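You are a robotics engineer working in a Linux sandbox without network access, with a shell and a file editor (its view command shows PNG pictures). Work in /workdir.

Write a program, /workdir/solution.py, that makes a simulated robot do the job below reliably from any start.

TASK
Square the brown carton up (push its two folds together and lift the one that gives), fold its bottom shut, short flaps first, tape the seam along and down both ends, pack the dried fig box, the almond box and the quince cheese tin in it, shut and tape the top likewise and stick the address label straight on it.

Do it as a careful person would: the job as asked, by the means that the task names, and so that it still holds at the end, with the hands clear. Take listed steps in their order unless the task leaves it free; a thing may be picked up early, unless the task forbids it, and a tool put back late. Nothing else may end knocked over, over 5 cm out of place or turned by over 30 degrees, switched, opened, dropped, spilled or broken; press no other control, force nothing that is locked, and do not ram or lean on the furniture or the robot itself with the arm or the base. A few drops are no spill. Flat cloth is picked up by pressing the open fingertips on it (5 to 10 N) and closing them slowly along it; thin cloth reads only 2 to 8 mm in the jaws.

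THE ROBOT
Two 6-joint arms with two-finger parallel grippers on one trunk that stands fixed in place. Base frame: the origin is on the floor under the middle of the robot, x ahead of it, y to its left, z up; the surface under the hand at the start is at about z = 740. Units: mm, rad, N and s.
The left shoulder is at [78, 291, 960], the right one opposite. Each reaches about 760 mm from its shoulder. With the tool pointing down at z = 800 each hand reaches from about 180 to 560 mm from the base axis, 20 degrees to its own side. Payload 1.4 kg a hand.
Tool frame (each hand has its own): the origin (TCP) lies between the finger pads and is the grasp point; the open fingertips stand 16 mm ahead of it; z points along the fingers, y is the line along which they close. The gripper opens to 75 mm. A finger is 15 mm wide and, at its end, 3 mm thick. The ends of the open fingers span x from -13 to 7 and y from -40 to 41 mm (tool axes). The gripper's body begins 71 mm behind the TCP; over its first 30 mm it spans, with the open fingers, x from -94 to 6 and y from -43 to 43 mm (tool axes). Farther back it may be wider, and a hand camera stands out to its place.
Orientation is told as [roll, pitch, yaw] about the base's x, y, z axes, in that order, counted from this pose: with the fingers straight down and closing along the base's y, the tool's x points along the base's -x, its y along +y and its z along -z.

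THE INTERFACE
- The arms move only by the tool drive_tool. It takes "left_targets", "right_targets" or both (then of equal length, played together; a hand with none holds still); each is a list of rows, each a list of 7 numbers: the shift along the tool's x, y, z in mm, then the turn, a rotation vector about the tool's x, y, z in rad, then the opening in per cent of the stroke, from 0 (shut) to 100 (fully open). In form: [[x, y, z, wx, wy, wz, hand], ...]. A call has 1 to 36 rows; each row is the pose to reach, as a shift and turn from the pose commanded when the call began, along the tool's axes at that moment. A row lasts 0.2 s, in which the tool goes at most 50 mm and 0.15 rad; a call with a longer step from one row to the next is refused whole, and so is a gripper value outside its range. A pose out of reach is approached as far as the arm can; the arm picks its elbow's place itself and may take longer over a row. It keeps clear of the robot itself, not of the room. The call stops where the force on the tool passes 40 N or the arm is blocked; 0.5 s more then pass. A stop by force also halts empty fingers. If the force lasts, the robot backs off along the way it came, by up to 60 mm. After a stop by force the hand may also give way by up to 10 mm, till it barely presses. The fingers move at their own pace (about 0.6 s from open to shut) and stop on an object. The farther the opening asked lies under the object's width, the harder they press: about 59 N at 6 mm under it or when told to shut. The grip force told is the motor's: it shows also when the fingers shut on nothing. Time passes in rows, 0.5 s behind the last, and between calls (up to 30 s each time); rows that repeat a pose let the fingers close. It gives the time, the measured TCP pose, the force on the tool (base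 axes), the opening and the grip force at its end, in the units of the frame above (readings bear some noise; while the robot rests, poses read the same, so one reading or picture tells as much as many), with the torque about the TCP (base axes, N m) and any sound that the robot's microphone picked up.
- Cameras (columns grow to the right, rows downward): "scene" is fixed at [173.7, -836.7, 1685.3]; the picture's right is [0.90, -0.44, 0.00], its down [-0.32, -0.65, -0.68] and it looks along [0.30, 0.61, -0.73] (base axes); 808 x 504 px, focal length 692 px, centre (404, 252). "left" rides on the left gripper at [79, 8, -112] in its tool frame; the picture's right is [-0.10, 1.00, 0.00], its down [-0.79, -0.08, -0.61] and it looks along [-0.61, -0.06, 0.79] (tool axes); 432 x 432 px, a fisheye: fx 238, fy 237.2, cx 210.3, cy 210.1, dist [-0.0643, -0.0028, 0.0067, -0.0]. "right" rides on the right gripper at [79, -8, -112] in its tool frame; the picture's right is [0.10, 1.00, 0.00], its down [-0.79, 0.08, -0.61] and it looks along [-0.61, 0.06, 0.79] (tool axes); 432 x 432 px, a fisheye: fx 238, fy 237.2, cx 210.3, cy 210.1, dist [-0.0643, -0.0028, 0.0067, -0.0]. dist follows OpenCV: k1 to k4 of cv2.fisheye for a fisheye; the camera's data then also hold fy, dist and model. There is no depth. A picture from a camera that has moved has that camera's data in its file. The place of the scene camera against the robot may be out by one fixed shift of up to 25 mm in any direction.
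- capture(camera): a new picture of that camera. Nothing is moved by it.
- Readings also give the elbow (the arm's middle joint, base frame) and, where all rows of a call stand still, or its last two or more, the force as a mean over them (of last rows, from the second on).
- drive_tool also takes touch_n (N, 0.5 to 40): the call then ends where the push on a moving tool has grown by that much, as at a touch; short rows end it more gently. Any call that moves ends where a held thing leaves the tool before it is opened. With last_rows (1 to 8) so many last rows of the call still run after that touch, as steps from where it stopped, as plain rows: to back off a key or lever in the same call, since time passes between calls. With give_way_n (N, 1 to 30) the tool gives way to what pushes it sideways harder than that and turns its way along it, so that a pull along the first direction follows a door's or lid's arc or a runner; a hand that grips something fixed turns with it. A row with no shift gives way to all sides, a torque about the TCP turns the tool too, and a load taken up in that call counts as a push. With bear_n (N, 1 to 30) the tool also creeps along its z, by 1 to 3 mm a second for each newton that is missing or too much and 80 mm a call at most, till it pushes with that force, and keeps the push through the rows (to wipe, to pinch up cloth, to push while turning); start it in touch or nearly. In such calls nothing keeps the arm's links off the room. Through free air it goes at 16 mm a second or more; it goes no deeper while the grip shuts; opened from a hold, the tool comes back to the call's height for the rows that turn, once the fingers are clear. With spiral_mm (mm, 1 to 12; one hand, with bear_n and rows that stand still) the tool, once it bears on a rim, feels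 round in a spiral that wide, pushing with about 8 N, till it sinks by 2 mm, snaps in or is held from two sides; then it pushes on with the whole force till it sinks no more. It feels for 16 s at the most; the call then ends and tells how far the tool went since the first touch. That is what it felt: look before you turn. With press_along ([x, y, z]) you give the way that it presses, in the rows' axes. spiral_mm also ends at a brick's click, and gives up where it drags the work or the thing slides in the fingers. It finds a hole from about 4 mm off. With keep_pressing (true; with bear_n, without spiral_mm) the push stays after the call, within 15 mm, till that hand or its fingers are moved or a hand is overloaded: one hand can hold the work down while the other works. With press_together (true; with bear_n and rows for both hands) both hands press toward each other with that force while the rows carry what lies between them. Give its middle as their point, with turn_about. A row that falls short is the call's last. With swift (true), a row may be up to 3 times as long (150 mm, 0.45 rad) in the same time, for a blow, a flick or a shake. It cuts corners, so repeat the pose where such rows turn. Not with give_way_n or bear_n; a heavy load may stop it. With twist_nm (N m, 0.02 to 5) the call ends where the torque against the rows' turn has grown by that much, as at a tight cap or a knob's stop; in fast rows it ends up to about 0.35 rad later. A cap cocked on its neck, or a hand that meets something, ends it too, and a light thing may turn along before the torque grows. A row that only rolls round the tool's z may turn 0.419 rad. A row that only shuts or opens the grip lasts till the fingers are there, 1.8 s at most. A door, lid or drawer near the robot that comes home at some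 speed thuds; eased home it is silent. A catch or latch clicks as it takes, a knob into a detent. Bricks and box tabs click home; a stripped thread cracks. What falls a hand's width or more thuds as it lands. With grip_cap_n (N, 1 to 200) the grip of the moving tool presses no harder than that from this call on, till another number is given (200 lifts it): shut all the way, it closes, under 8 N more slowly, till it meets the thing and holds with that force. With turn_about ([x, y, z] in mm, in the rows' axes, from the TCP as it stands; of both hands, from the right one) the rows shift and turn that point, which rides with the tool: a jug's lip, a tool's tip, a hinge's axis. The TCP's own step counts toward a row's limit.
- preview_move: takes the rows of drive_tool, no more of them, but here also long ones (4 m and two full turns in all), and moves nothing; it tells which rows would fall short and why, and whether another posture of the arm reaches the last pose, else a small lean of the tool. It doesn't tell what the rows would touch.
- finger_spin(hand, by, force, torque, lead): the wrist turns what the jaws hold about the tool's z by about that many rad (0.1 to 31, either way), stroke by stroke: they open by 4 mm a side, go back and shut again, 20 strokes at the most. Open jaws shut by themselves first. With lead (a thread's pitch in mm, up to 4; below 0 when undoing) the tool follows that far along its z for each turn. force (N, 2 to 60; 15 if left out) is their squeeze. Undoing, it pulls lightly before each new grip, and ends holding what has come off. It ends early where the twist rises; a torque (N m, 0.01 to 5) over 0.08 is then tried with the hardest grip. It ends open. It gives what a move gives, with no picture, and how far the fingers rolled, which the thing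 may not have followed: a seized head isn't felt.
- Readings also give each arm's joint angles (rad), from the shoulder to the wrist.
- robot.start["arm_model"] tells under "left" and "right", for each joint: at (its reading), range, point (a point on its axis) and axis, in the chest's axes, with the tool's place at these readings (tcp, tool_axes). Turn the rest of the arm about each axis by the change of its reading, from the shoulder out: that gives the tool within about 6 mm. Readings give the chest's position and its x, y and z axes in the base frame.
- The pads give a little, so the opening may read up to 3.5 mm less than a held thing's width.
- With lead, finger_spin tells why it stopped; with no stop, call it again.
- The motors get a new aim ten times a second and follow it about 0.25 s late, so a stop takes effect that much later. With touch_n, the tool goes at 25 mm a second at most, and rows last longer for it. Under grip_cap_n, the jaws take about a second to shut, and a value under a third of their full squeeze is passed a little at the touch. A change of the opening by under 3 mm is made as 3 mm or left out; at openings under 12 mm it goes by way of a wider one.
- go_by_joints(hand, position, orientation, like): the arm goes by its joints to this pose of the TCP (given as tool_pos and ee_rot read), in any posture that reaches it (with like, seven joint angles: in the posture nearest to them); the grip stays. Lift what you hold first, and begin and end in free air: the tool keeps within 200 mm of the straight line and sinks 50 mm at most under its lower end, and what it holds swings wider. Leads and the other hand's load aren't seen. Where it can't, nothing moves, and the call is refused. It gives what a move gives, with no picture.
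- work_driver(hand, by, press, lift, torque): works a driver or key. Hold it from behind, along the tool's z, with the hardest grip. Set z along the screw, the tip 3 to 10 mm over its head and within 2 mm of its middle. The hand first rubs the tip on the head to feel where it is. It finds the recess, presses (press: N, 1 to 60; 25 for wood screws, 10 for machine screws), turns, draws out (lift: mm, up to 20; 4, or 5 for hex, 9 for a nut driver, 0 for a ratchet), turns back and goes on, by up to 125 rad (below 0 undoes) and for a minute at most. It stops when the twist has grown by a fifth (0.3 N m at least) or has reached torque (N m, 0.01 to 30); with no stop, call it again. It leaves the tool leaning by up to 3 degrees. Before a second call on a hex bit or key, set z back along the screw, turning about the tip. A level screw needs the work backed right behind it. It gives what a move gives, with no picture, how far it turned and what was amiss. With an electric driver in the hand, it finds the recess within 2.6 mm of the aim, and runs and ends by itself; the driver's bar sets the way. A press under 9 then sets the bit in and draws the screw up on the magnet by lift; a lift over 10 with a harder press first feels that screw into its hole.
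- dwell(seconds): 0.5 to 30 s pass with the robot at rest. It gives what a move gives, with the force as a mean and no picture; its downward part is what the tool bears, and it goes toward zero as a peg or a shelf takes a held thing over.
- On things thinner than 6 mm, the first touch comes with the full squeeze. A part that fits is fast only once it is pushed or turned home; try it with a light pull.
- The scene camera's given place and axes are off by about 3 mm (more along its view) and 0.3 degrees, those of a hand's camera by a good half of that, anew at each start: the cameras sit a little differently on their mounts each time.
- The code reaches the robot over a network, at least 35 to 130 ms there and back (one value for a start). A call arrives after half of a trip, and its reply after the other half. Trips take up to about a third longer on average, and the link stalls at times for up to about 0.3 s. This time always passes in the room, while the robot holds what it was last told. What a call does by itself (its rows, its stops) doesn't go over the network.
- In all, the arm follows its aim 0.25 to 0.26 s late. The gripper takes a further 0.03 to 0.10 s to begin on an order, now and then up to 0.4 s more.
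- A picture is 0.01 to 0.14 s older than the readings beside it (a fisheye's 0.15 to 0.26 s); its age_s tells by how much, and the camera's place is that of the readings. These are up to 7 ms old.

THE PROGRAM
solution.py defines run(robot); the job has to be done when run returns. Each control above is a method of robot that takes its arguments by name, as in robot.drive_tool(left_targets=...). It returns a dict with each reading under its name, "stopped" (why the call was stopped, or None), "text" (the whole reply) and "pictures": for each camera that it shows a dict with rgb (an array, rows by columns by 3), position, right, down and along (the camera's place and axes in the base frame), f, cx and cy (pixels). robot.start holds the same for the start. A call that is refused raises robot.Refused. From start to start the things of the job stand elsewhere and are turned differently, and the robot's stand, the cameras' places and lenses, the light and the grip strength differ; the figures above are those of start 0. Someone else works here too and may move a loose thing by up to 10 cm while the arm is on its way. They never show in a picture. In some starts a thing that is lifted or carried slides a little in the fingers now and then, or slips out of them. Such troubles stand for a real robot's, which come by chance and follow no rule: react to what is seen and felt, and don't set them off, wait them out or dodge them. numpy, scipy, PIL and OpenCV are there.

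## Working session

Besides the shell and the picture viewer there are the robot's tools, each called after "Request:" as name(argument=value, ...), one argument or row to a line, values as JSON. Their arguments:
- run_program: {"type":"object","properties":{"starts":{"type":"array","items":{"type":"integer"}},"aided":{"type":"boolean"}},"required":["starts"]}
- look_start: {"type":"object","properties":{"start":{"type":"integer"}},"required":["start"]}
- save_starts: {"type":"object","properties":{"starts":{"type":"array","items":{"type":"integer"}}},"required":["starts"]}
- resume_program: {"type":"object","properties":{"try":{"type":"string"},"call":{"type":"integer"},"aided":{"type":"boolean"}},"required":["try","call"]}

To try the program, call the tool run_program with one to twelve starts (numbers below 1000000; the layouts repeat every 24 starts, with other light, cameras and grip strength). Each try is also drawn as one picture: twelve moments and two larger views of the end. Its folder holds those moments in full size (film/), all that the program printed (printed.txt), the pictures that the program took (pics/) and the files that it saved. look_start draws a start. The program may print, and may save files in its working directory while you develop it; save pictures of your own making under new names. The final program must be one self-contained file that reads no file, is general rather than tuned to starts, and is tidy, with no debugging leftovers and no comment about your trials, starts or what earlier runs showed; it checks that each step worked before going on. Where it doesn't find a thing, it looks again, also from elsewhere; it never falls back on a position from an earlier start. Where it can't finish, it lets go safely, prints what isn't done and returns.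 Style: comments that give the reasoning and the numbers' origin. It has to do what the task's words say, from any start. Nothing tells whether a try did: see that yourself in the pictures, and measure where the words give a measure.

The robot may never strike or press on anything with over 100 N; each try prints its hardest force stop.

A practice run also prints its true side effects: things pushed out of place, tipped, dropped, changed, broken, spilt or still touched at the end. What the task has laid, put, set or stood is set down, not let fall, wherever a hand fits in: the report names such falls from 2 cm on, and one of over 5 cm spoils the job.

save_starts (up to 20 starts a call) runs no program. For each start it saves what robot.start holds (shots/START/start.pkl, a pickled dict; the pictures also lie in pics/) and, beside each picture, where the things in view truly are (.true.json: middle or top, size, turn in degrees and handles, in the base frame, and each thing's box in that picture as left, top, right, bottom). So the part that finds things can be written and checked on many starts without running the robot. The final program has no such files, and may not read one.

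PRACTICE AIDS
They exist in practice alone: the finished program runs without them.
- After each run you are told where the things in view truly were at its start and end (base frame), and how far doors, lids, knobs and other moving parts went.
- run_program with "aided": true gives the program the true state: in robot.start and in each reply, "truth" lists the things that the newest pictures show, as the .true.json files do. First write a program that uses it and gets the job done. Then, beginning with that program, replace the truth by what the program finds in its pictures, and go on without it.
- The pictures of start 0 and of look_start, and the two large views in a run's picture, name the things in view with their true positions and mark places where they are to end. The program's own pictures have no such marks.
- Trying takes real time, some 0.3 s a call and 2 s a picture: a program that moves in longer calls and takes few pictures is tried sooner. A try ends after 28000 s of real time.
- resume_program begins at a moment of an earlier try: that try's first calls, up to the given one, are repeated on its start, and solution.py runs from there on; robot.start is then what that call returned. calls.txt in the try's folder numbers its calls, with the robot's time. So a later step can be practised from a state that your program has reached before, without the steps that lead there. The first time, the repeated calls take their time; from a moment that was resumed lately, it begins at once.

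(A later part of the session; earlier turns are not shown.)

View /workdir/v/s.png

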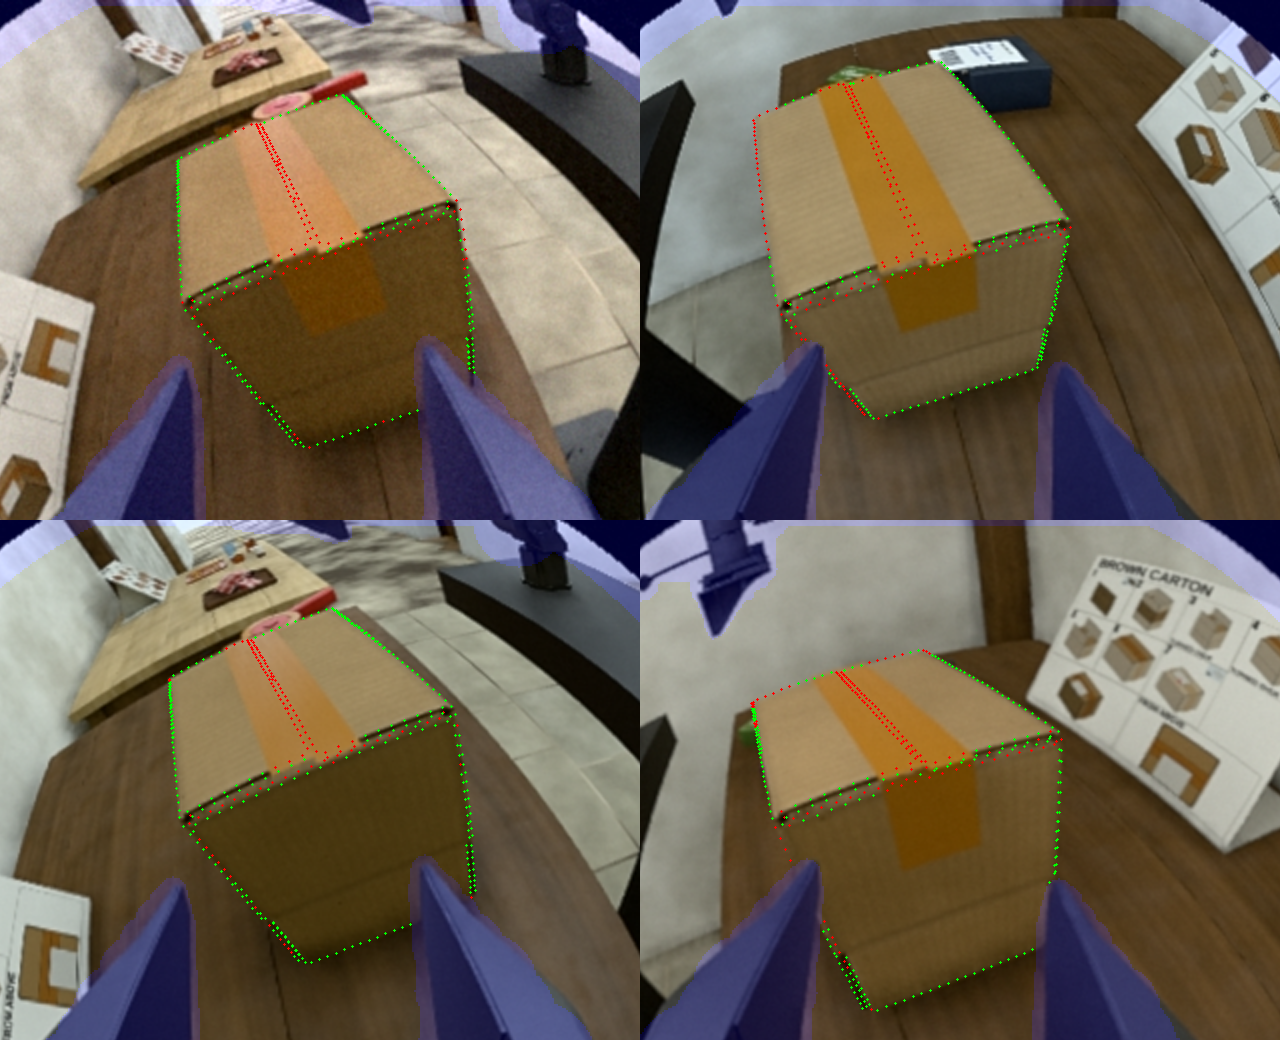

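```bash
cd /workdir && wc -l src/*.py && cat src/a_math.py src/b_rig.py
```

```text
   225 src/a_math.py
   419 src/b_rig.py
    91 src/c_model.py
   228 src/d_eye.py
   270 src/e_find.py
   141 src/f_look.py
   339 src/g_start.py
   227 src/h_flaps.py
   251 src/i_tape.py
    75 src/j_turn.py
    51 src/k_pack.py
    61 src/l_label.py
     8 src/m_job.py
  2386 total
import re
from functools import wraps
from itertools import product

import cv2
import numpy as np
from scipy import ndimage
from scipy.optimize import least_squares
from scipy.spatial.transform import Rotation

# ---------------------------------------------------------------- geometry (mm, rad, N; base frame)

X, Y, Z = np.eye(3)
NOTHING = np.zeros(3)
DEG = np.pi / 180
TABLE = 740.0
DOWN = np.diag([-1.0, 1.0, -1.0])       # tool axes with the fingers straight down
HANDS = ('left', 'right')
SIDE = {'left': 1, 'right': -1}
OTHER = {'left': 'right', 'right': 'left'}


class GiveUp(Exception):
    """A step that cannot be done; the text says which."""


class Retry(GiveUp):
    """A step that went wrong, or whose thing was moved, and that may work when begun again."""


def vec(*a):
    return np.array(a, float)


def norm(v):
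    return float(np.linalg.norm(v))


def unit(v):
    return np.asarray(v, float) / np.linalg.norm(v)


def wrap(a, period=2 * np.pi):
    return (a + period / 2) % period - period / 2


def rot(v):
    return cv2.Rodrigues(np.asarray(v, float).reshape(3))[0]


def rotvec(R):
    return Rotation.from_matrix(R).as_rotvec()


def about(axis, angle):
    """Turn about base axis 0, 1 or 2; an array of angles gives an array of matrices."""
    angle = np.asarray(angle, float)
    R = np.zeros(angle.shape + (3, 3))
    i, j = (axis + 1) % 3, (axis + 2) % 3
    R[..., axis, axis] = 1
    R[..., i, i] = R[..., j, j] = np.cos(angle)
    R[..., j, i] = np.sin(angle)
    R[..., i, j] = -np.sin(angle)
    return R


def Rx(a):
    return about(0, a)


def Ry(a):
    return about(1, a)


def Rz(a):
    return about(2, a)


def heading(v):
    return float(np.arctan2(v[1], v[0]))


def level(a):
    return vec(np.cos(a), np.sin(a), 0)


def axes(z, x):
    """Tool axes with the fingers along z and the camera's side as near to x as can be."""
    z = unit(z)
    x = unit(x - z * np.dot(x, z))
    return np.column_stack([x, np.cross(z, x), z])


# ---------------------------------------------------------------- the arms

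# Link lengths and joint ranges, reduced from robot.start["arm_model"]; the right arm mirrors the left.
SHOULDER, UPPER, FORE, FORE_TILT, WRIST = 20.0, 264.0, 252.4, 0.2395, 74.0
WRIST_TO_TCP = vec(44.2, 0, 166)
RANGE = np.array([[-2.583, 3.019], [-1.535, 2.059], [0.035, 3.054], [-1.535, 1.535], [0.035, 3.106], [-2.059, 2.059]])


def mount(hand):
    return vec(60, 300 * SIDE[hand], 960)


def chain(hand, q):
    """TCP, tool axes, and a point on each joint's axis with that axis. Takes one posture or many."""
    s, q = SIDE[hand], np.moveaxis(np.asarray(q, float), -1, 0)
    A = Rz(-s * q[0])
    B = A @ Ry(q[1] + q[2] + q[3])
    C = B @ Rx(-s * (q[4] - np.pi / 2))
    R = C @ Rz(-s * q[5])
    shoulder = mount(hand) + A[..., 0] * SHOULDER
    elbow = shoulder + (A @ Ry(q[1]))[..., 2] * UPPER
    fore = elbow + (A @ Ry(q[1] + q[2] - FORE_TILT))[..., 2] * FORE
    wrist = fore + B[..., 2] * WRIST
    points = np.stack([0 * wrist + mount(hand), shoulder, elbow, fore, wrist, wrist], -2)
    turns = np.stack([-s * A[..., 2], A[..., 1], A[..., 1], A[..., 1], -s * B[..., 0], -s * C[..., 2]], -2)
    return wrist + R @ WRIST_TO_TCP, R, points, turns


def fk(hand, q):
    return chain(hand, q)[:2]


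def ik(hand, p, R):
    """Elbow-up posture for one pose or many, and how far (rad) it keeps from the joints' ends and a straight arm."""
    s = SIDE[hand]
    w = p - R @ WRIST_TO_TCP - mount(hand)
    swing = np.arctan2(w[..., 1], w[..., 0])
    z = np.einsum('...ji,...j->...i', Rz(swing), R[..., 2])
    aside = np.arcsin(np.clip(-z[..., 1], -1, 1))
    pitch = np.arctan2(z[..., 0], z[..., 2])
    pitch = np.where(pitch < -np.pi / 2, pitch + 2 * np.pi, pitch)
    out = np.hypot(w[..., 0], w[..., 1]) - SHOULDER - WRIST * np.sin(pitch)
    up = w[..., 2] - WRIST * np.cos(pitch)
    far = np.hypot(out, up)
    bend = np.arccos(np.clip((far ** 2 - UPPER ** 2 - FORE ** 2) / (2 * UPPER * FORE), -1, 1))
    q2 = np.arctan2(out, up) - np.arctan2(FORE * np.sin(bend), UPPER + FORE * np.cos(bend))
    q3 = bend + FORE_TILT
    M = np.swapaxes(Rz(swing) @ Ry(pitch) @ Rx(aside), -1, -2) @ R
    q = np.stack([-s * swing, q2, q3, pitch - q2 - q3, np.pi / 2 - s * aside,
                  -s * np.arctan2(M[..., 1, 0], M[..., 0, 0])], -1)
    margin = np.minimum(q - RANGE[:, 0], RANGE[:, 1] - q).min(-1)
    margin = np.minimum(margin, 1.4 - np.abs(aside))        # the wrist is singular at a quarter turn aside
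    return q, np.minimum(margin, bend - 0.25 - np.maximum(far - UPPER - FORE, 0) / 100)


def joint_torque(hand, q, force, point):
    """N m at each joint that make the tool push with this force at this point (tool frame)."""
    p, R, points, turns = chain(hand, q)
    return np.einsum('...ij,...j->...i', np.cross(turns, (p + R @ point)[..., None, :] - points), force) / 1000


# ---------------------------------------------------------------- what could collide

def finger_balls():
    """One finger as balls (x, y from its inner face, z, radius): a fin that widens toward the tool's -x."""
    balls = []
    for z, back, r in ((13.5, -10, 2.2), (8, -15, 2.8), (0, -22, 4), (-10, -31, 5.2), (-21, -43, 6.5),
                       (-33, -62, 8.5), (-44, -85, 9), (-58, -96, 12)):
        count = int(np.clip((6 - back) / (2.4 * r), 2, 4))
        balls += [(x, r, z, r) for x in np.linspace(back + r, 6 - r, count)]
    return np.array(balls)


FINGER = finger_balls()
PALM = np.array([(x, y, -72, 13) for x in (-82, -57, -32, -7) for y in (-30, 0, 30)]      # slide plate
                + [(-44, 0, z, 32) for z in (-105, -130, -160)] + [(-82, 0, -92, 14)]     # motor
                + [(x, 0, -117, 8) for x in (0, 20, 40, 60)] + [(87, 0, -121, 20)])       # camera on its rod


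def arm_balls(hand, q, gap, held=None):
    """Centres (..., n, 3) and radii of balls that cover the arm, the shoulder last; held adds balls in the tool frame."""
    p, R, points, turns = chain(hand, q)
    fingers = FINGER + vec(0, gap / 2, 0, 0)
    tool = np.vstack([fingers, fingers * vec(1, -1, 1, 1), PALM] + ([] if held is None else [held]))
    shoulder, elbow, fore, wrist = (points[..., i, :] for i in range(1, 5))
    knee = elbow + np.cross((fore - elbow) / FORE, turns[..., 1, :]) * 55      # the forearm is cranked at the elbow
    motor = -SIDE[hand] * turns[..., 4, :]
    links = ([(wrist - motor * 55, 38), ((fore + wrist) / 2, 36)]
             + [(knee + (fore - knee) * t, 40) for t in (1, 0.85, 0.7, 0.5, 0.3, 0.1)]
             + [(shoulder + (elbow - shoulder) * t, 45) for t in (1, 0.75, 0.5, 0.25, 0)])
    centres = np.concatenate([p[..., None, :] + np.einsum('...ij,kj->...ki', R, tool[:, :3]),
                              np.stack([c for c, _ in links], -2)], -2)
    return centres, np.r_[tool[:, 3], [r for _, r in links]]


class Box:
    """A block in the room: its middle, its axes as columns, and its full size."""

    def __init__(self, centre, R, size):
        self.centre, self.R, self.half = np.asarray(centre, float), R, np.asarray(size, float) / 2

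    def distance(self, points):
        d = np.abs((points - self.centre) @ self.R) - self.half
        return np.linalg.norm(np.maximum(d, 0), axis=-1) + np.minimum(d.max(-1), 0)

    def corners(self):
        signs = np.array([(i, j, k) for i in (-1, 1) for j in (-1, 1) for k in (-1, 1)])
        return self.centre + signs * self.half @ self.R.T


class Balls:
    """The room that an arm takes up, as an obstacle."""

    def __init__(self, centres, radii):
        self.centres, self.radii = centres.reshape(-1, 3), np.broadcast_to(radii, centres.shape[:-1]).ravel()

    def distance(self, points):
        d2 = (points ** 2).sum(-1)[..., None] + (self.centres ** 2).sum(-1) - 2 * points @ self.centres.T
        return (np.sqrt(np.maximum(d2, 0)) - self.radii).min(-1)


def clear_of(balls, boxes):
    """Least gap between the balls of an arm (one posture or many) and the boxes."""
    centres, radii = balls
    return min([float((b.distance(centres) - radii).min()) for b in boxes], default=1e3)


def apart(a, b):
    """Least gap between two arms, posture by posture."""
    (ca, ra), (cb, rb) = a, b
    d2 = (ca ** 2).sum(-1)[..., :, None] + (cb ** 2).sum(-1)[..., None, :] - 2 * ca @ np.swapaxes(cb, -1, -2)
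    return float((np.sqrt(np.maximum(d2, 0)) - ra[:, None] - rb).min())


# ---------------------------------------------------------------- moving the arms

# Measured by reversing each joint in free air: how far it stays behind its command, and its play behind the reading.
DRAG = vec(0.28, 0.62, 0.52, 0.33, 0.48, 0.40) * DEG
PLAY = vec(0.18, 0.03, 0.03, 0.03, 0.06, 0.09) * DEG
STIFFNESS = vec(80, 80, 80, 10, 10, 10)      # N m/rad, from the give under known loads
TIP = vec(-1, 0, 16)                         # middle of the fingertips, tool frame
OPEN = 75.0
STAND = Box((-50, 0, 600), np.eye(3), (450, 1000, 600))     # the plate that carries the arms


def to(p=None, R=None, gap=None, push=None):
    """A waypoint: TCP, tool axes, opening (mm) and the force to press with; None keeps what was."""
    return [p, R, gap, push]


def tip_at(point, R, spot=TIP, gap=None, push=None):
    """The waypoint that puts a spot of the tool (or of what it holds) on a point."""
    return to(point - R @ spot, R, gap, push)


def backed(way, by, gap=None):
    """The waypoint this far back along the fingers."""
    return to(way[0] - by * way[1][:, 2], way[1], gap)


def camera_axes(data):
    return np.column_stack([data['right'], data['down'], data['along']])


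class Arm:
    """What is known of one arm. All poses but `sent` are true ones, with the reading errors taken out."""

    def __init__(self, hand):
        self.hand = hand
        self.offset, self.shift, self.eye = np.zeros(6), np.zeros(3), np.zeros(6)     # joints, base, camera mount
        self.fixing = None              # the camera's place and axes in the tool frame, as told
        self.wood = (0.3, 0.6, 85)      # the table's redness, yellowness and brightness in this hand's camera
        self.sense = np.zeros(6)        # the way each joint last moved, -1 to 1
        self.trim = np.zeros(6)         # what is left of the following error
        self.gap, self.push, self.spot = OPEN, np.zeros(3), TIP
        self.load = None                # weight (N) and its place in the tool frame
        self.holding = self.held = None     # a held thing's name, and balls that cover it
        self.grip = None                # the hand's pose in that thing's frame
        self.width = None               # the opening on a held thing
        self.aim = self.sent = None
        self.unsure = False             # a stop has left the robot's command only roughly known

    def empty(self):
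        self.load = self.holding = self.held = self.width = None
        self.spot = TIP

    def joints(self, p, R):
        return ik(self.hand, p - self.shift, R)[0]

    def pose(self, q):
        p, R = fk(self.hand, q)
        return p + self.shift, R

    def reach(self, p, R, push=None):
        """Margin (rad) to the joints' ends. They hold for the command, and so with the lead for a push."""
        q, margin = ik(self.hand, p - self.shift, R)
        if np.min(margin) < -0.1:
            return -1.0
        q = q - self.offset
        if push is not None:
            q = q + joint_torque(self.hand, q, push, self.spot) / STIFFNESS
        return float(np.min(ik(self.hand, *fk(self.hand, q))[1]))

    def balls(self, q, gap=None):
        gap = self.gap if gap is None else gap
        centres, radii = arm_balls(self.hand, q, max(gap, self.width or 0), self.held)
        return centres + self.shift, radii

    def told(self, way):
        """A waypoint as the robot gets it, with the lead for its push. Its guard between the arms goes by that."""
        q = self.joints(way[0], way[1])
        return to(*self.pose(q + joint_torque(self.hand, q, way[3], self.spot) / STIFFNESS))

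    def swept(self, path, gap=None):
        """The room that the other arm keeps out of: the robot itself refuses rows that come within some 20 mm."""
        true, told = (self.joints(np.array([w[0] for w in ways]), np.array([w[1] for w in ways]))
                      for ways in (path, [self.told(way) for way in path]))
        centres, radii = arm_balls(self.hand, told, self.gap if gap is None else gap)
        return [Balls(*self.balls(true, gap)), Balls(centres + self.shift, radii + 20)]

    def lead(self, q, sense, push):
        """How far the command has to lie beyond a true posture: reading error, friction, load and wanted push."""
        torque = joint_torque(self.hand, q, push, self.spot)
        if self.load is not None:
            torque = torque + joint_torque(self.hand, q, self.load[0] * Z, self.load[1])
        return (DRAG + PLAY) * sense + torque / STIFFNESS + self.trim - self.offset


class Rig:
    """Both arms, driven in true poses, and the things that free moves keep away from."""

    def __init__(self, robot):
        self.robot, self.reply = robot, robot.start
        self.carton, self.table, self.things = None, None, {}
        self.touched = set()            # the flaps that may have been bent since they were last seen
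        self.arm = {h: Arm(h) for h in HANDS}
        self.rng = np.random.default_rng(0)
        for h in HANDS:
            self.arm[h].sent = self.arm[h].aim = p, R = self.read(h)
            self.arm[h].fixing = (self.reply['pictures'][h]['position'] - p) @ R, R.T @ camera_axes(self.reply['pictures'][h])

    def read(self, hand):
        roll, pitch, yaw = self.reply[hand + '_ee_rot']
        return vec(*self.reply[hand + '_tool_pos']), Rz(yaw) @ Ry(pitch) @ Rx(roll) @ DOWN

    def posture(self, hand):
        arm = self.arm[hand]
        return ik(hand, *self.read(hand))[0] + arm.offset - PLAY * arm.sense

    def at(self, hand):
        return self.arm[hand].pose(self.posture(hand))

    def point(self, hand, spot=TIP):
        p, R = self.at(hand)
        return p + R @ spot

    def miss(self, hand):
        """How far the hand's spot stands from its aim. A push that meets nothing takes it 3 mm a newton too far."""
        arm = self.arm[hand]
        return self.point(hand, arm.spot) - arm.aim[0] - arm.aim[1] @ arm.spot

    def opening(self, hand):
        return self.reply[hand + '_grip_width']

    def wait(self, seconds):
        self.reply = self.robot.dwell(seconds=seconds)

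    def check_grip(self, hand, what):
        """The pads give, so a held thing reads up to 3.5 mm narrower than it is."""
        if not -min(6, 0.8 * self.arm[hand].width) < self.opening(hand) - self.arm[hand].width < 5:
            raise Retry(f'the {what} is not in the {hand} hand')
< truncated lines 380-381 >
...cap=200):
        self.reply = self.robot.drive_tool(**{hand + '_targets': [[0, 0, 0, 0, 0, 0, gap / OPEN * 100]]},
                                           grip_cap_n=cap)
        self.arm[hand].gap = gap

    def steps(self, ways, speed, turn):
        """Cuts the waypoints of one or both hands into rows that keep in step."""
        rows = {h: [] for h in ways}
        last = {h: [*self.arm[h].aim, self.arm[h].gap, self.arm[h].push] for h in ways}
        for i in range(max(map(len, ways.values()))):
            goal = {h: [old if new is None else new for new, old in zip(w[min(i, len(w) - 1)], last[h])]
                    for h, w in ways.items()}
            spin = {h: rotvec(last[h][1].T @ goal[h][1]) for h in ways}
            n = max(int(np.ceil(max(norm(goal[h][0] - last[h][0]) / speed, norm(spin[h]) / turn,
                                    norm(goal[h][3] - last[h][3]) / 2, 1) - 1e-6)) for h in ways)
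            for h in ways:
                a, b = last[h], goal[h]
                rows[h] += [(a[0] + (b[0] - a[0]) * t, a[1] @ rot(spin[h] * t), b[2], a[3] + (b[3] - a[3]) * t)
                            for t in np.arange(1, n + 1) / n]
            last = goal
        return rows

    def go(self, left=None, right=None, speed=25, turn=0.1, hold=0):
        """Straight moves through the waypoints; speed (mm) and turn (rad) are per row."""
        ways = {h: w for h, w in zip(HANDS, (left, right)) if w is not None}
        rows = self.steps(ways, speed, turn)
        self.play({h: r + r[-1:] * hold for h, r in rows.items()})

    def move(self, hand, *ways, **options):
        self.go(**{hand: list(ways)}, **options)

    def shift(self, hand, by, **options):
        self.move(hand, to(self.arm[hand].aim[0] + by), **options)

    def commands(self, rows):
        """Each row with the pose to send for it. Where the lead makes a step too long for a row, it is halved."""
        plan = {h: [] for h in rows}
        state = {h: (self.arm[h].joints(*self.arm[h].aim), self.arm[h].sense, ik(h, *self.arm[h].sent)[0])
                 for h in rows}
        for i in range(len(next(iter(rows.values())))):
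            new, parts = {}, 1
            for h, (before, sense, sent) in state.items():
                q = self.arm[h].joints(*rows[h][i][:2])
                sense = np.clip(sense + (q - before) / (0.15 * DEG), -1, 1)
                new[h] = q, sense, q + self.arm[h].lead(q, sense, rows[h][i][3])
                (p0, R0), (p1, R1) = fk(h, sent), fk(h, new[h][2])
                parts = max(parts, int(np.ceil(max(norm(p1 - p0) / 47, norm(rotvec(R0.T @ R1)) / 0.125))))
            for h in rows:
                plan[h] += [(*fk(h, q), new[h][1], rows[h][i]) for q in np.linspace(state[h][2], new[h][2], parts + 1)[1:]]
            state = new
        return plan

    def play(self, rows):
        """Sends the rows. A stop ends the step, but for the robot's notice that something has left an empty hand."""
        plan = self.commands(rows)
        while all(plan.values()):
            targets = {}
            for h in plan:
                p0, R0 = self.arm[h].sent
                targets[h] = np.array([[*R0.T @ (p - p0), *rotvec(R0.T @ R), row[2] / OPEN * 100]
                                       for p, R, _, row in plan[h][:36]])
            # A call ends before it has turned by 1.9 rad, where rotation vectors stop adding up well.
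            turned = np.max([np.linalg.norm(t[:, 3:6], axis=1) for t in targets.values()], 0)
            count = int(np.argmax(np.r_[turned, 9] > 1.9))
            self.reply = self.robot.drive_tool(**{h + '_targets': t[:count].tolist() for h, t in targets.items()})
            short = [str(text) for key, text in self.reply.items() if 'out of reach' in key]
            stopped = self.reply['stopped'] or ' '.join(short)
            row = re.search(r'row (\d+)', stopped)
            last = (min(int(row.group(1)), count) if row else count) - 1
            for h in plan:
                arm = self.arm[h]
                start = plan[h][last - 1][:2] if last else arm.sent
                p, R, arm.sense, row = plan[h][last]
                arm.sent, arm.aim, (arm.gap, arm.push) = (p, R), row[:2], row[2:]
                if stopped:
                    self.after_stop(h, start, 'measured one' in stopped)
                plan[h] = plan[h][min(last + 1, len(plan[h]) - 1) if stopped else count:]
            if 'left the tool' in stopped and not any(self.arm[h].width for h in plan):
                return self.play({h: [entry[3] for entry in plan[h]] for h in plan})
            if stopped:
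                raise Retry(stopped)

    def after_stop(self, hand, start, reset):
        """A stop leaves the command on the row's line as far as the tool got, or puts it on the measured pose."""
        arm, (p, R) = self.arm[hand], self.read(hand)
        arm.unsure = True
        if reset:
            arm.sent, arm.push = (p, R), np.zeros(3)
        else:
            line, spin = arm.sent[0] - start[0], rotvec(start[1].T @ arm.sent[1])
            got = ((p - start[0]) @ line + 9e4 * rotvec(start[1].T @ R) @ spin) / max(line @ line + 9e4 * spin @ spin, 1e-9)
            arm.sent = start[0] + line * got, start[1] @ rot(spin * np.clip(got, 0, 1))
        q = ik(hand, *arm.sent)[0]
        arm.aim = arm.pose(q - arm.lead(q + arm.offset, arm.sense, arm.push))

    def feel(self, hand):
        """The force with which the hand's spot presses, from how far the soft joints stay behind their aim."""
        arm, q = self.arm[hand], self.posture(hand)
        levers = np.array([joint_torque(hand, q, axis, arm.spot) for axis in (X, Y, Z)]).T / STIFFNESS[:, None]
        return arm.push + np.linalg.lstsq(levers, arm.joints(*arm.aim) - q, rcond=None)[0]

    def settle(self, hand):
        """In free air: takes out what is left of the following error."""
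        arm = self.arm[hand]
        arm.trim = np.clip(arm.trim + arm.joints(*arm.aim) - self.posture(hand), -0.1, 0.1)
        self.move(hand, to(), hold=1)

    def anchor(self, hand):
        """In free air: sets the robot's command to a known pose, as all rows count from it."""
        arm = self.arm[hand]
        self.reply = self.robot.go_by_joints(hand=hand, position=arm.sent[0].tolist(), like=self.reply[hand + '_joint angles'],
                                             orientation=Rotation.from_matrix(arm.sent[1] @ DOWN).as_euler('xyz').tolist())
        arm.unsure = False

    # -- free moves

    def room(self, without=()):
        """The boxes of the carton's boards and of all things on the table, but for the named ones."""
        without = [*without, *(arm.holding for arm in self.arm.values())]
        boxes = [box for name, box in self.things.items() if name not in without]
        return boxes + (self.carton.boxes(without) if self.carton else [])

    def clearance(self, hand, q, boxes, gap=None, other=True):
        """For each posture, the least gap to the table, the stand, the boxes and the other arm."""
        centres, radii = self.arm[hand].balls(q, gap)
        gaps = [centres[..., 2] - radii - TABLE] + [b.distance(centres) - radii for b in boxes]
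        least = np.minimum(np.min(gaps, 0).min(-1), (STAND.distance(centres - self.arm[hand].shift) - radii)[..., :-2].min(-1))
        if other:
            mate = self.arm[OTHER[hand]]
            c, r = mate.balls(mate.joints(*mate.aim))
            d2 = (centres ** 2).sum(-1)[..., None] + (c ** 2).sum(-1) - 2 * centres @ c.T
            # The robot itself refuses rows that bring these balls within some 20 mm.
            least = np.minimum(least, (np.sqrt(np.maximum(d2, 0)) - r - radii[:, None]).min((-1, -2)) - 20)
        return least

    def judge(self, hand, ways, boxes, gap=None, other=True):
        """Least joint margin (rad) and least gap (mm) over a list of waypoints."""
        p, R = np.array([w[0] for w in ways]), np.array([w[1] for w in ways])
        arm = self.arm[hand]
        reach = arm.reach(p, R, np.array([NOTHING if w[3] is None else w[3] for w in ways]))
        if reach < 0:
            return reach, -1e3
        return reach, float(self.clearance(hand, arm.joints(p, R), boxes, gap, other).min())

    def choose(self, hand, options, plan, boxes, gap=None, room=8, other=True):
        """The option whose waypoints leave 0.15 rad at the joints and `room` mm around the arm, or come nearest.

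        Each option begins with its cost, in shares of these margins; `plan` makes the waypoints of the rest.
        Returns the share that is reached, and the option.
        """
        best = -np.inf, -np.inf, None
        for cost, *option in sorted(options, key=lambda o: o[0]):
            if 1 - cost <= best[0]:
                break
            reach, clear = self.judge(hand, plan(*option), boxes, gap, other)
            share = min(reach / 0.15, clear / room, 1)
            if share - cost > best[0]:
                best = share - cost, share, option
        return best[1:]

    def route(self, hand, goal, gap):
        """A path in joint space that keeps 20 mm off everything, or less close to its two ends."""
        arm, boxes = self.arm[hand], self.room()
        start = arm.joints(*arm.aim)
        ends = [(q, float(self.clearance(hand, q, boxes, gap))) for q in (start, goal)]
        reach = min(0.03, arm.reach(*arm.aim) - 1e-3, arm.reach(*arm.pose(goal)) - 1e-3)

        def free(a, b):
            q = np.linspace(a, b, int(np.abs(b - a).max() / 0.03) + 2)
            need = np.min([np.full(len(q), 20.0)] + [c - 1 + 15 * np.abs(q - e).max(1) for e, c in ends], 0)
            p, R = arm.pose(q)
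            return (np.abs(arm.joints(p, R) - q).max() < 1e-3 and arm.reach(p, R) >= reach
                    and bool((self.clearance(hand, q, boxes, gap) >= need).all()))

        if free(start, goal):
            return [start, goal]
        # Two trees grow toward each other (RRT-connect); the path is then cut short.
        trees = [[(start, None)], [(goal, None)]]
        low, high = np.minimum(start, goal) - 0.7, np.maximum(start, goal) + 0.7
        for attempt in range(2500):
            mine, theirs = trees[attempt % 2], trees[1 - attempt % 2]
            wish = self.rng.uniform(np.maximum(low, RANGE[:, 0]), np.minimum(high, RANGE[:, 1]))
            near = min(mine, key=lambda node: norm(node[0] - wish))
            new = near[0] + (wish - near[0]) * min(1, self.rng.uniform(0.08, 0.6) / norm(wish - near[0]))
            if not free(near[0], new):
                continue
            mine.append((new, near))
            meet = min(theirs, key=lambda node: norm(node[0] - new))
            if free(new, meet[0]):
                break
        else:
            raise GiveUp(f'the {hand} arm finds no free way')
        halves = []
        for node in ((mine[-1], meet) if attempt % 2 == 0 else (meet, mine[-1])):
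            halves.append([])
            while node:
                halves[-1].append(node[0])
                node = node[1]
        path = halves[0][::-1] + halves[1]
        for _ in range(40):
            i, j = sorted(self.rng.integers(0, len(path) - 1, 2))
            a, b = (path[k] + (path[k + 1] - path[k]) * self.rng.random() for k in (i, j))
            if i < j and free(a, b):
                path = path[:i + 1] + [a, b] + path[j + 1:]
        return path

    def travel(self, hand, way, pace=1.0):
        """Takes one hand to a waypoint through free air."""
        arm = self.arm[hand]
        gap = arm.gap if way[2] is None else way[2]
        if arm.reach(way[0], way[1]) < 0.02:
            raise GiveUp(f'the {hand} arm cannot reach {np.round(way[0])}')
        if arm.unsure:
            self.anchor(hand)
        arm.trim = np.zeros(6)
        path = self.route(hand, arm.joints(way[0], way[1]), max(gap, arm.gap))
        fine = np.vstack([np.linspace(a, b, 40) for a, b in zip(path, path[1:])])
        p, R = arm.pose(fine)
        turn = np.linalg.norm(Rotation.from_matrix(np.swapaxes(R[:-1], 1, 2) @ R[1:]).as_rotvec(), axis=1)
        # Rows of 36 mm or 0.11 rad leave room for the lead under the call's limits; the ends are eased.
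        cost = np.r_[0, np.cumsum(np.maximum(np.linalg.norm(np.diff(p, axis=0), axis=1) / 36, turn / 0.11))] / pace
        share = np.r_[0.5, np.ones(max(int(np.ceil(cost[-1] - 1.1)), 0)), 0.6]
        marks = np.cumsum(share) / share.sum() * cost[-1]
        p, R = arm.pose(np.column_stack([np.interp(marks, cost, column) for column in fine.T]))
        self.play({hand: [(a, b, gap, NOTHING) for a, b in zip(p, R)]})

    def come(self, hand, way):
        """Travels to a waypoint and comes to rest exactly there."""
        self.travel(hand, way)
        self.settle(hand)

    def rest(self, *hands):
        """Takes the hands to their own sides, above all things and out of each other's way."""
        for hand in hands:
            place = vec(310, 330 * SIDE[hand], 985)
            if norm(self.arm[hand].aim[0] - place) > 30:
                self.travel(hand, to(place, DOWN, self.arm[hand].gap if self.arm[hand].width else OPEN))

    def back_off(self, hand):
        """After trouble: stops pressing, lets go of any flap, and takes the straight way out that has most room."""
        arm = self.arm[hand]
        if arm.width and self.opening(hand) < arm.width - 8:
            if arm.holding in self.things:        # it has slipped out, and is looked for under the hand first
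                thing = self.things[arm.holding]
                below = self.point(hand, arm.load[1])
                self.things[arm.holding] = thing.at(vec(*below[:2], thing.p[2]), thing.yaw)
            arm.empty()
        elif arm.width and not arm.holding:
            arm.empty()
            self.grip(hand, 35)
        arm.trim, (p, R) = np.zeros(6), self.at(hand)
        ways = [[to(p + unit(d) * far, R) for far in (15, 35, 60)]
                for d in [Z, -R[:, 2]] + [lift * Z + level(a) for lift in (0.3, 1.5) for a in np.arange(8) * np.pi / 4]]
        room = lambda way: sum(min(self.judge(hand, [w], self.room())[1], 30) for w in way)
        if self.clearance(hand, self.posture(hand), self.room()) < 15 or arm.push.any():
            self.move(hand, to(push=NOTHING), max(ways, key=room)[-1], speed=10)


def persistent(step):
    """Lets a step begin again when it meets trouble. Each step starts from what was last seen."""
    @wraps(step)
    def tries(rig, *args):
        for _ in range(5):
            try:
                return step(rig, *args)
            except Retry as trouble:
                last = trouble
                recover(rig)
        raise GiveUp(str(last))
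    return tries


def recover(rig):
    for hand in HANDS * 2:
        try:
            rig.back_off(hand)
        except Retry:
            pass              # a hand that is stopped again gets its second turn
    look(rig, 'left' if rig.arm['right'].holding or rig.arm['left'].aim[0][1] < 200 else 'right')
```

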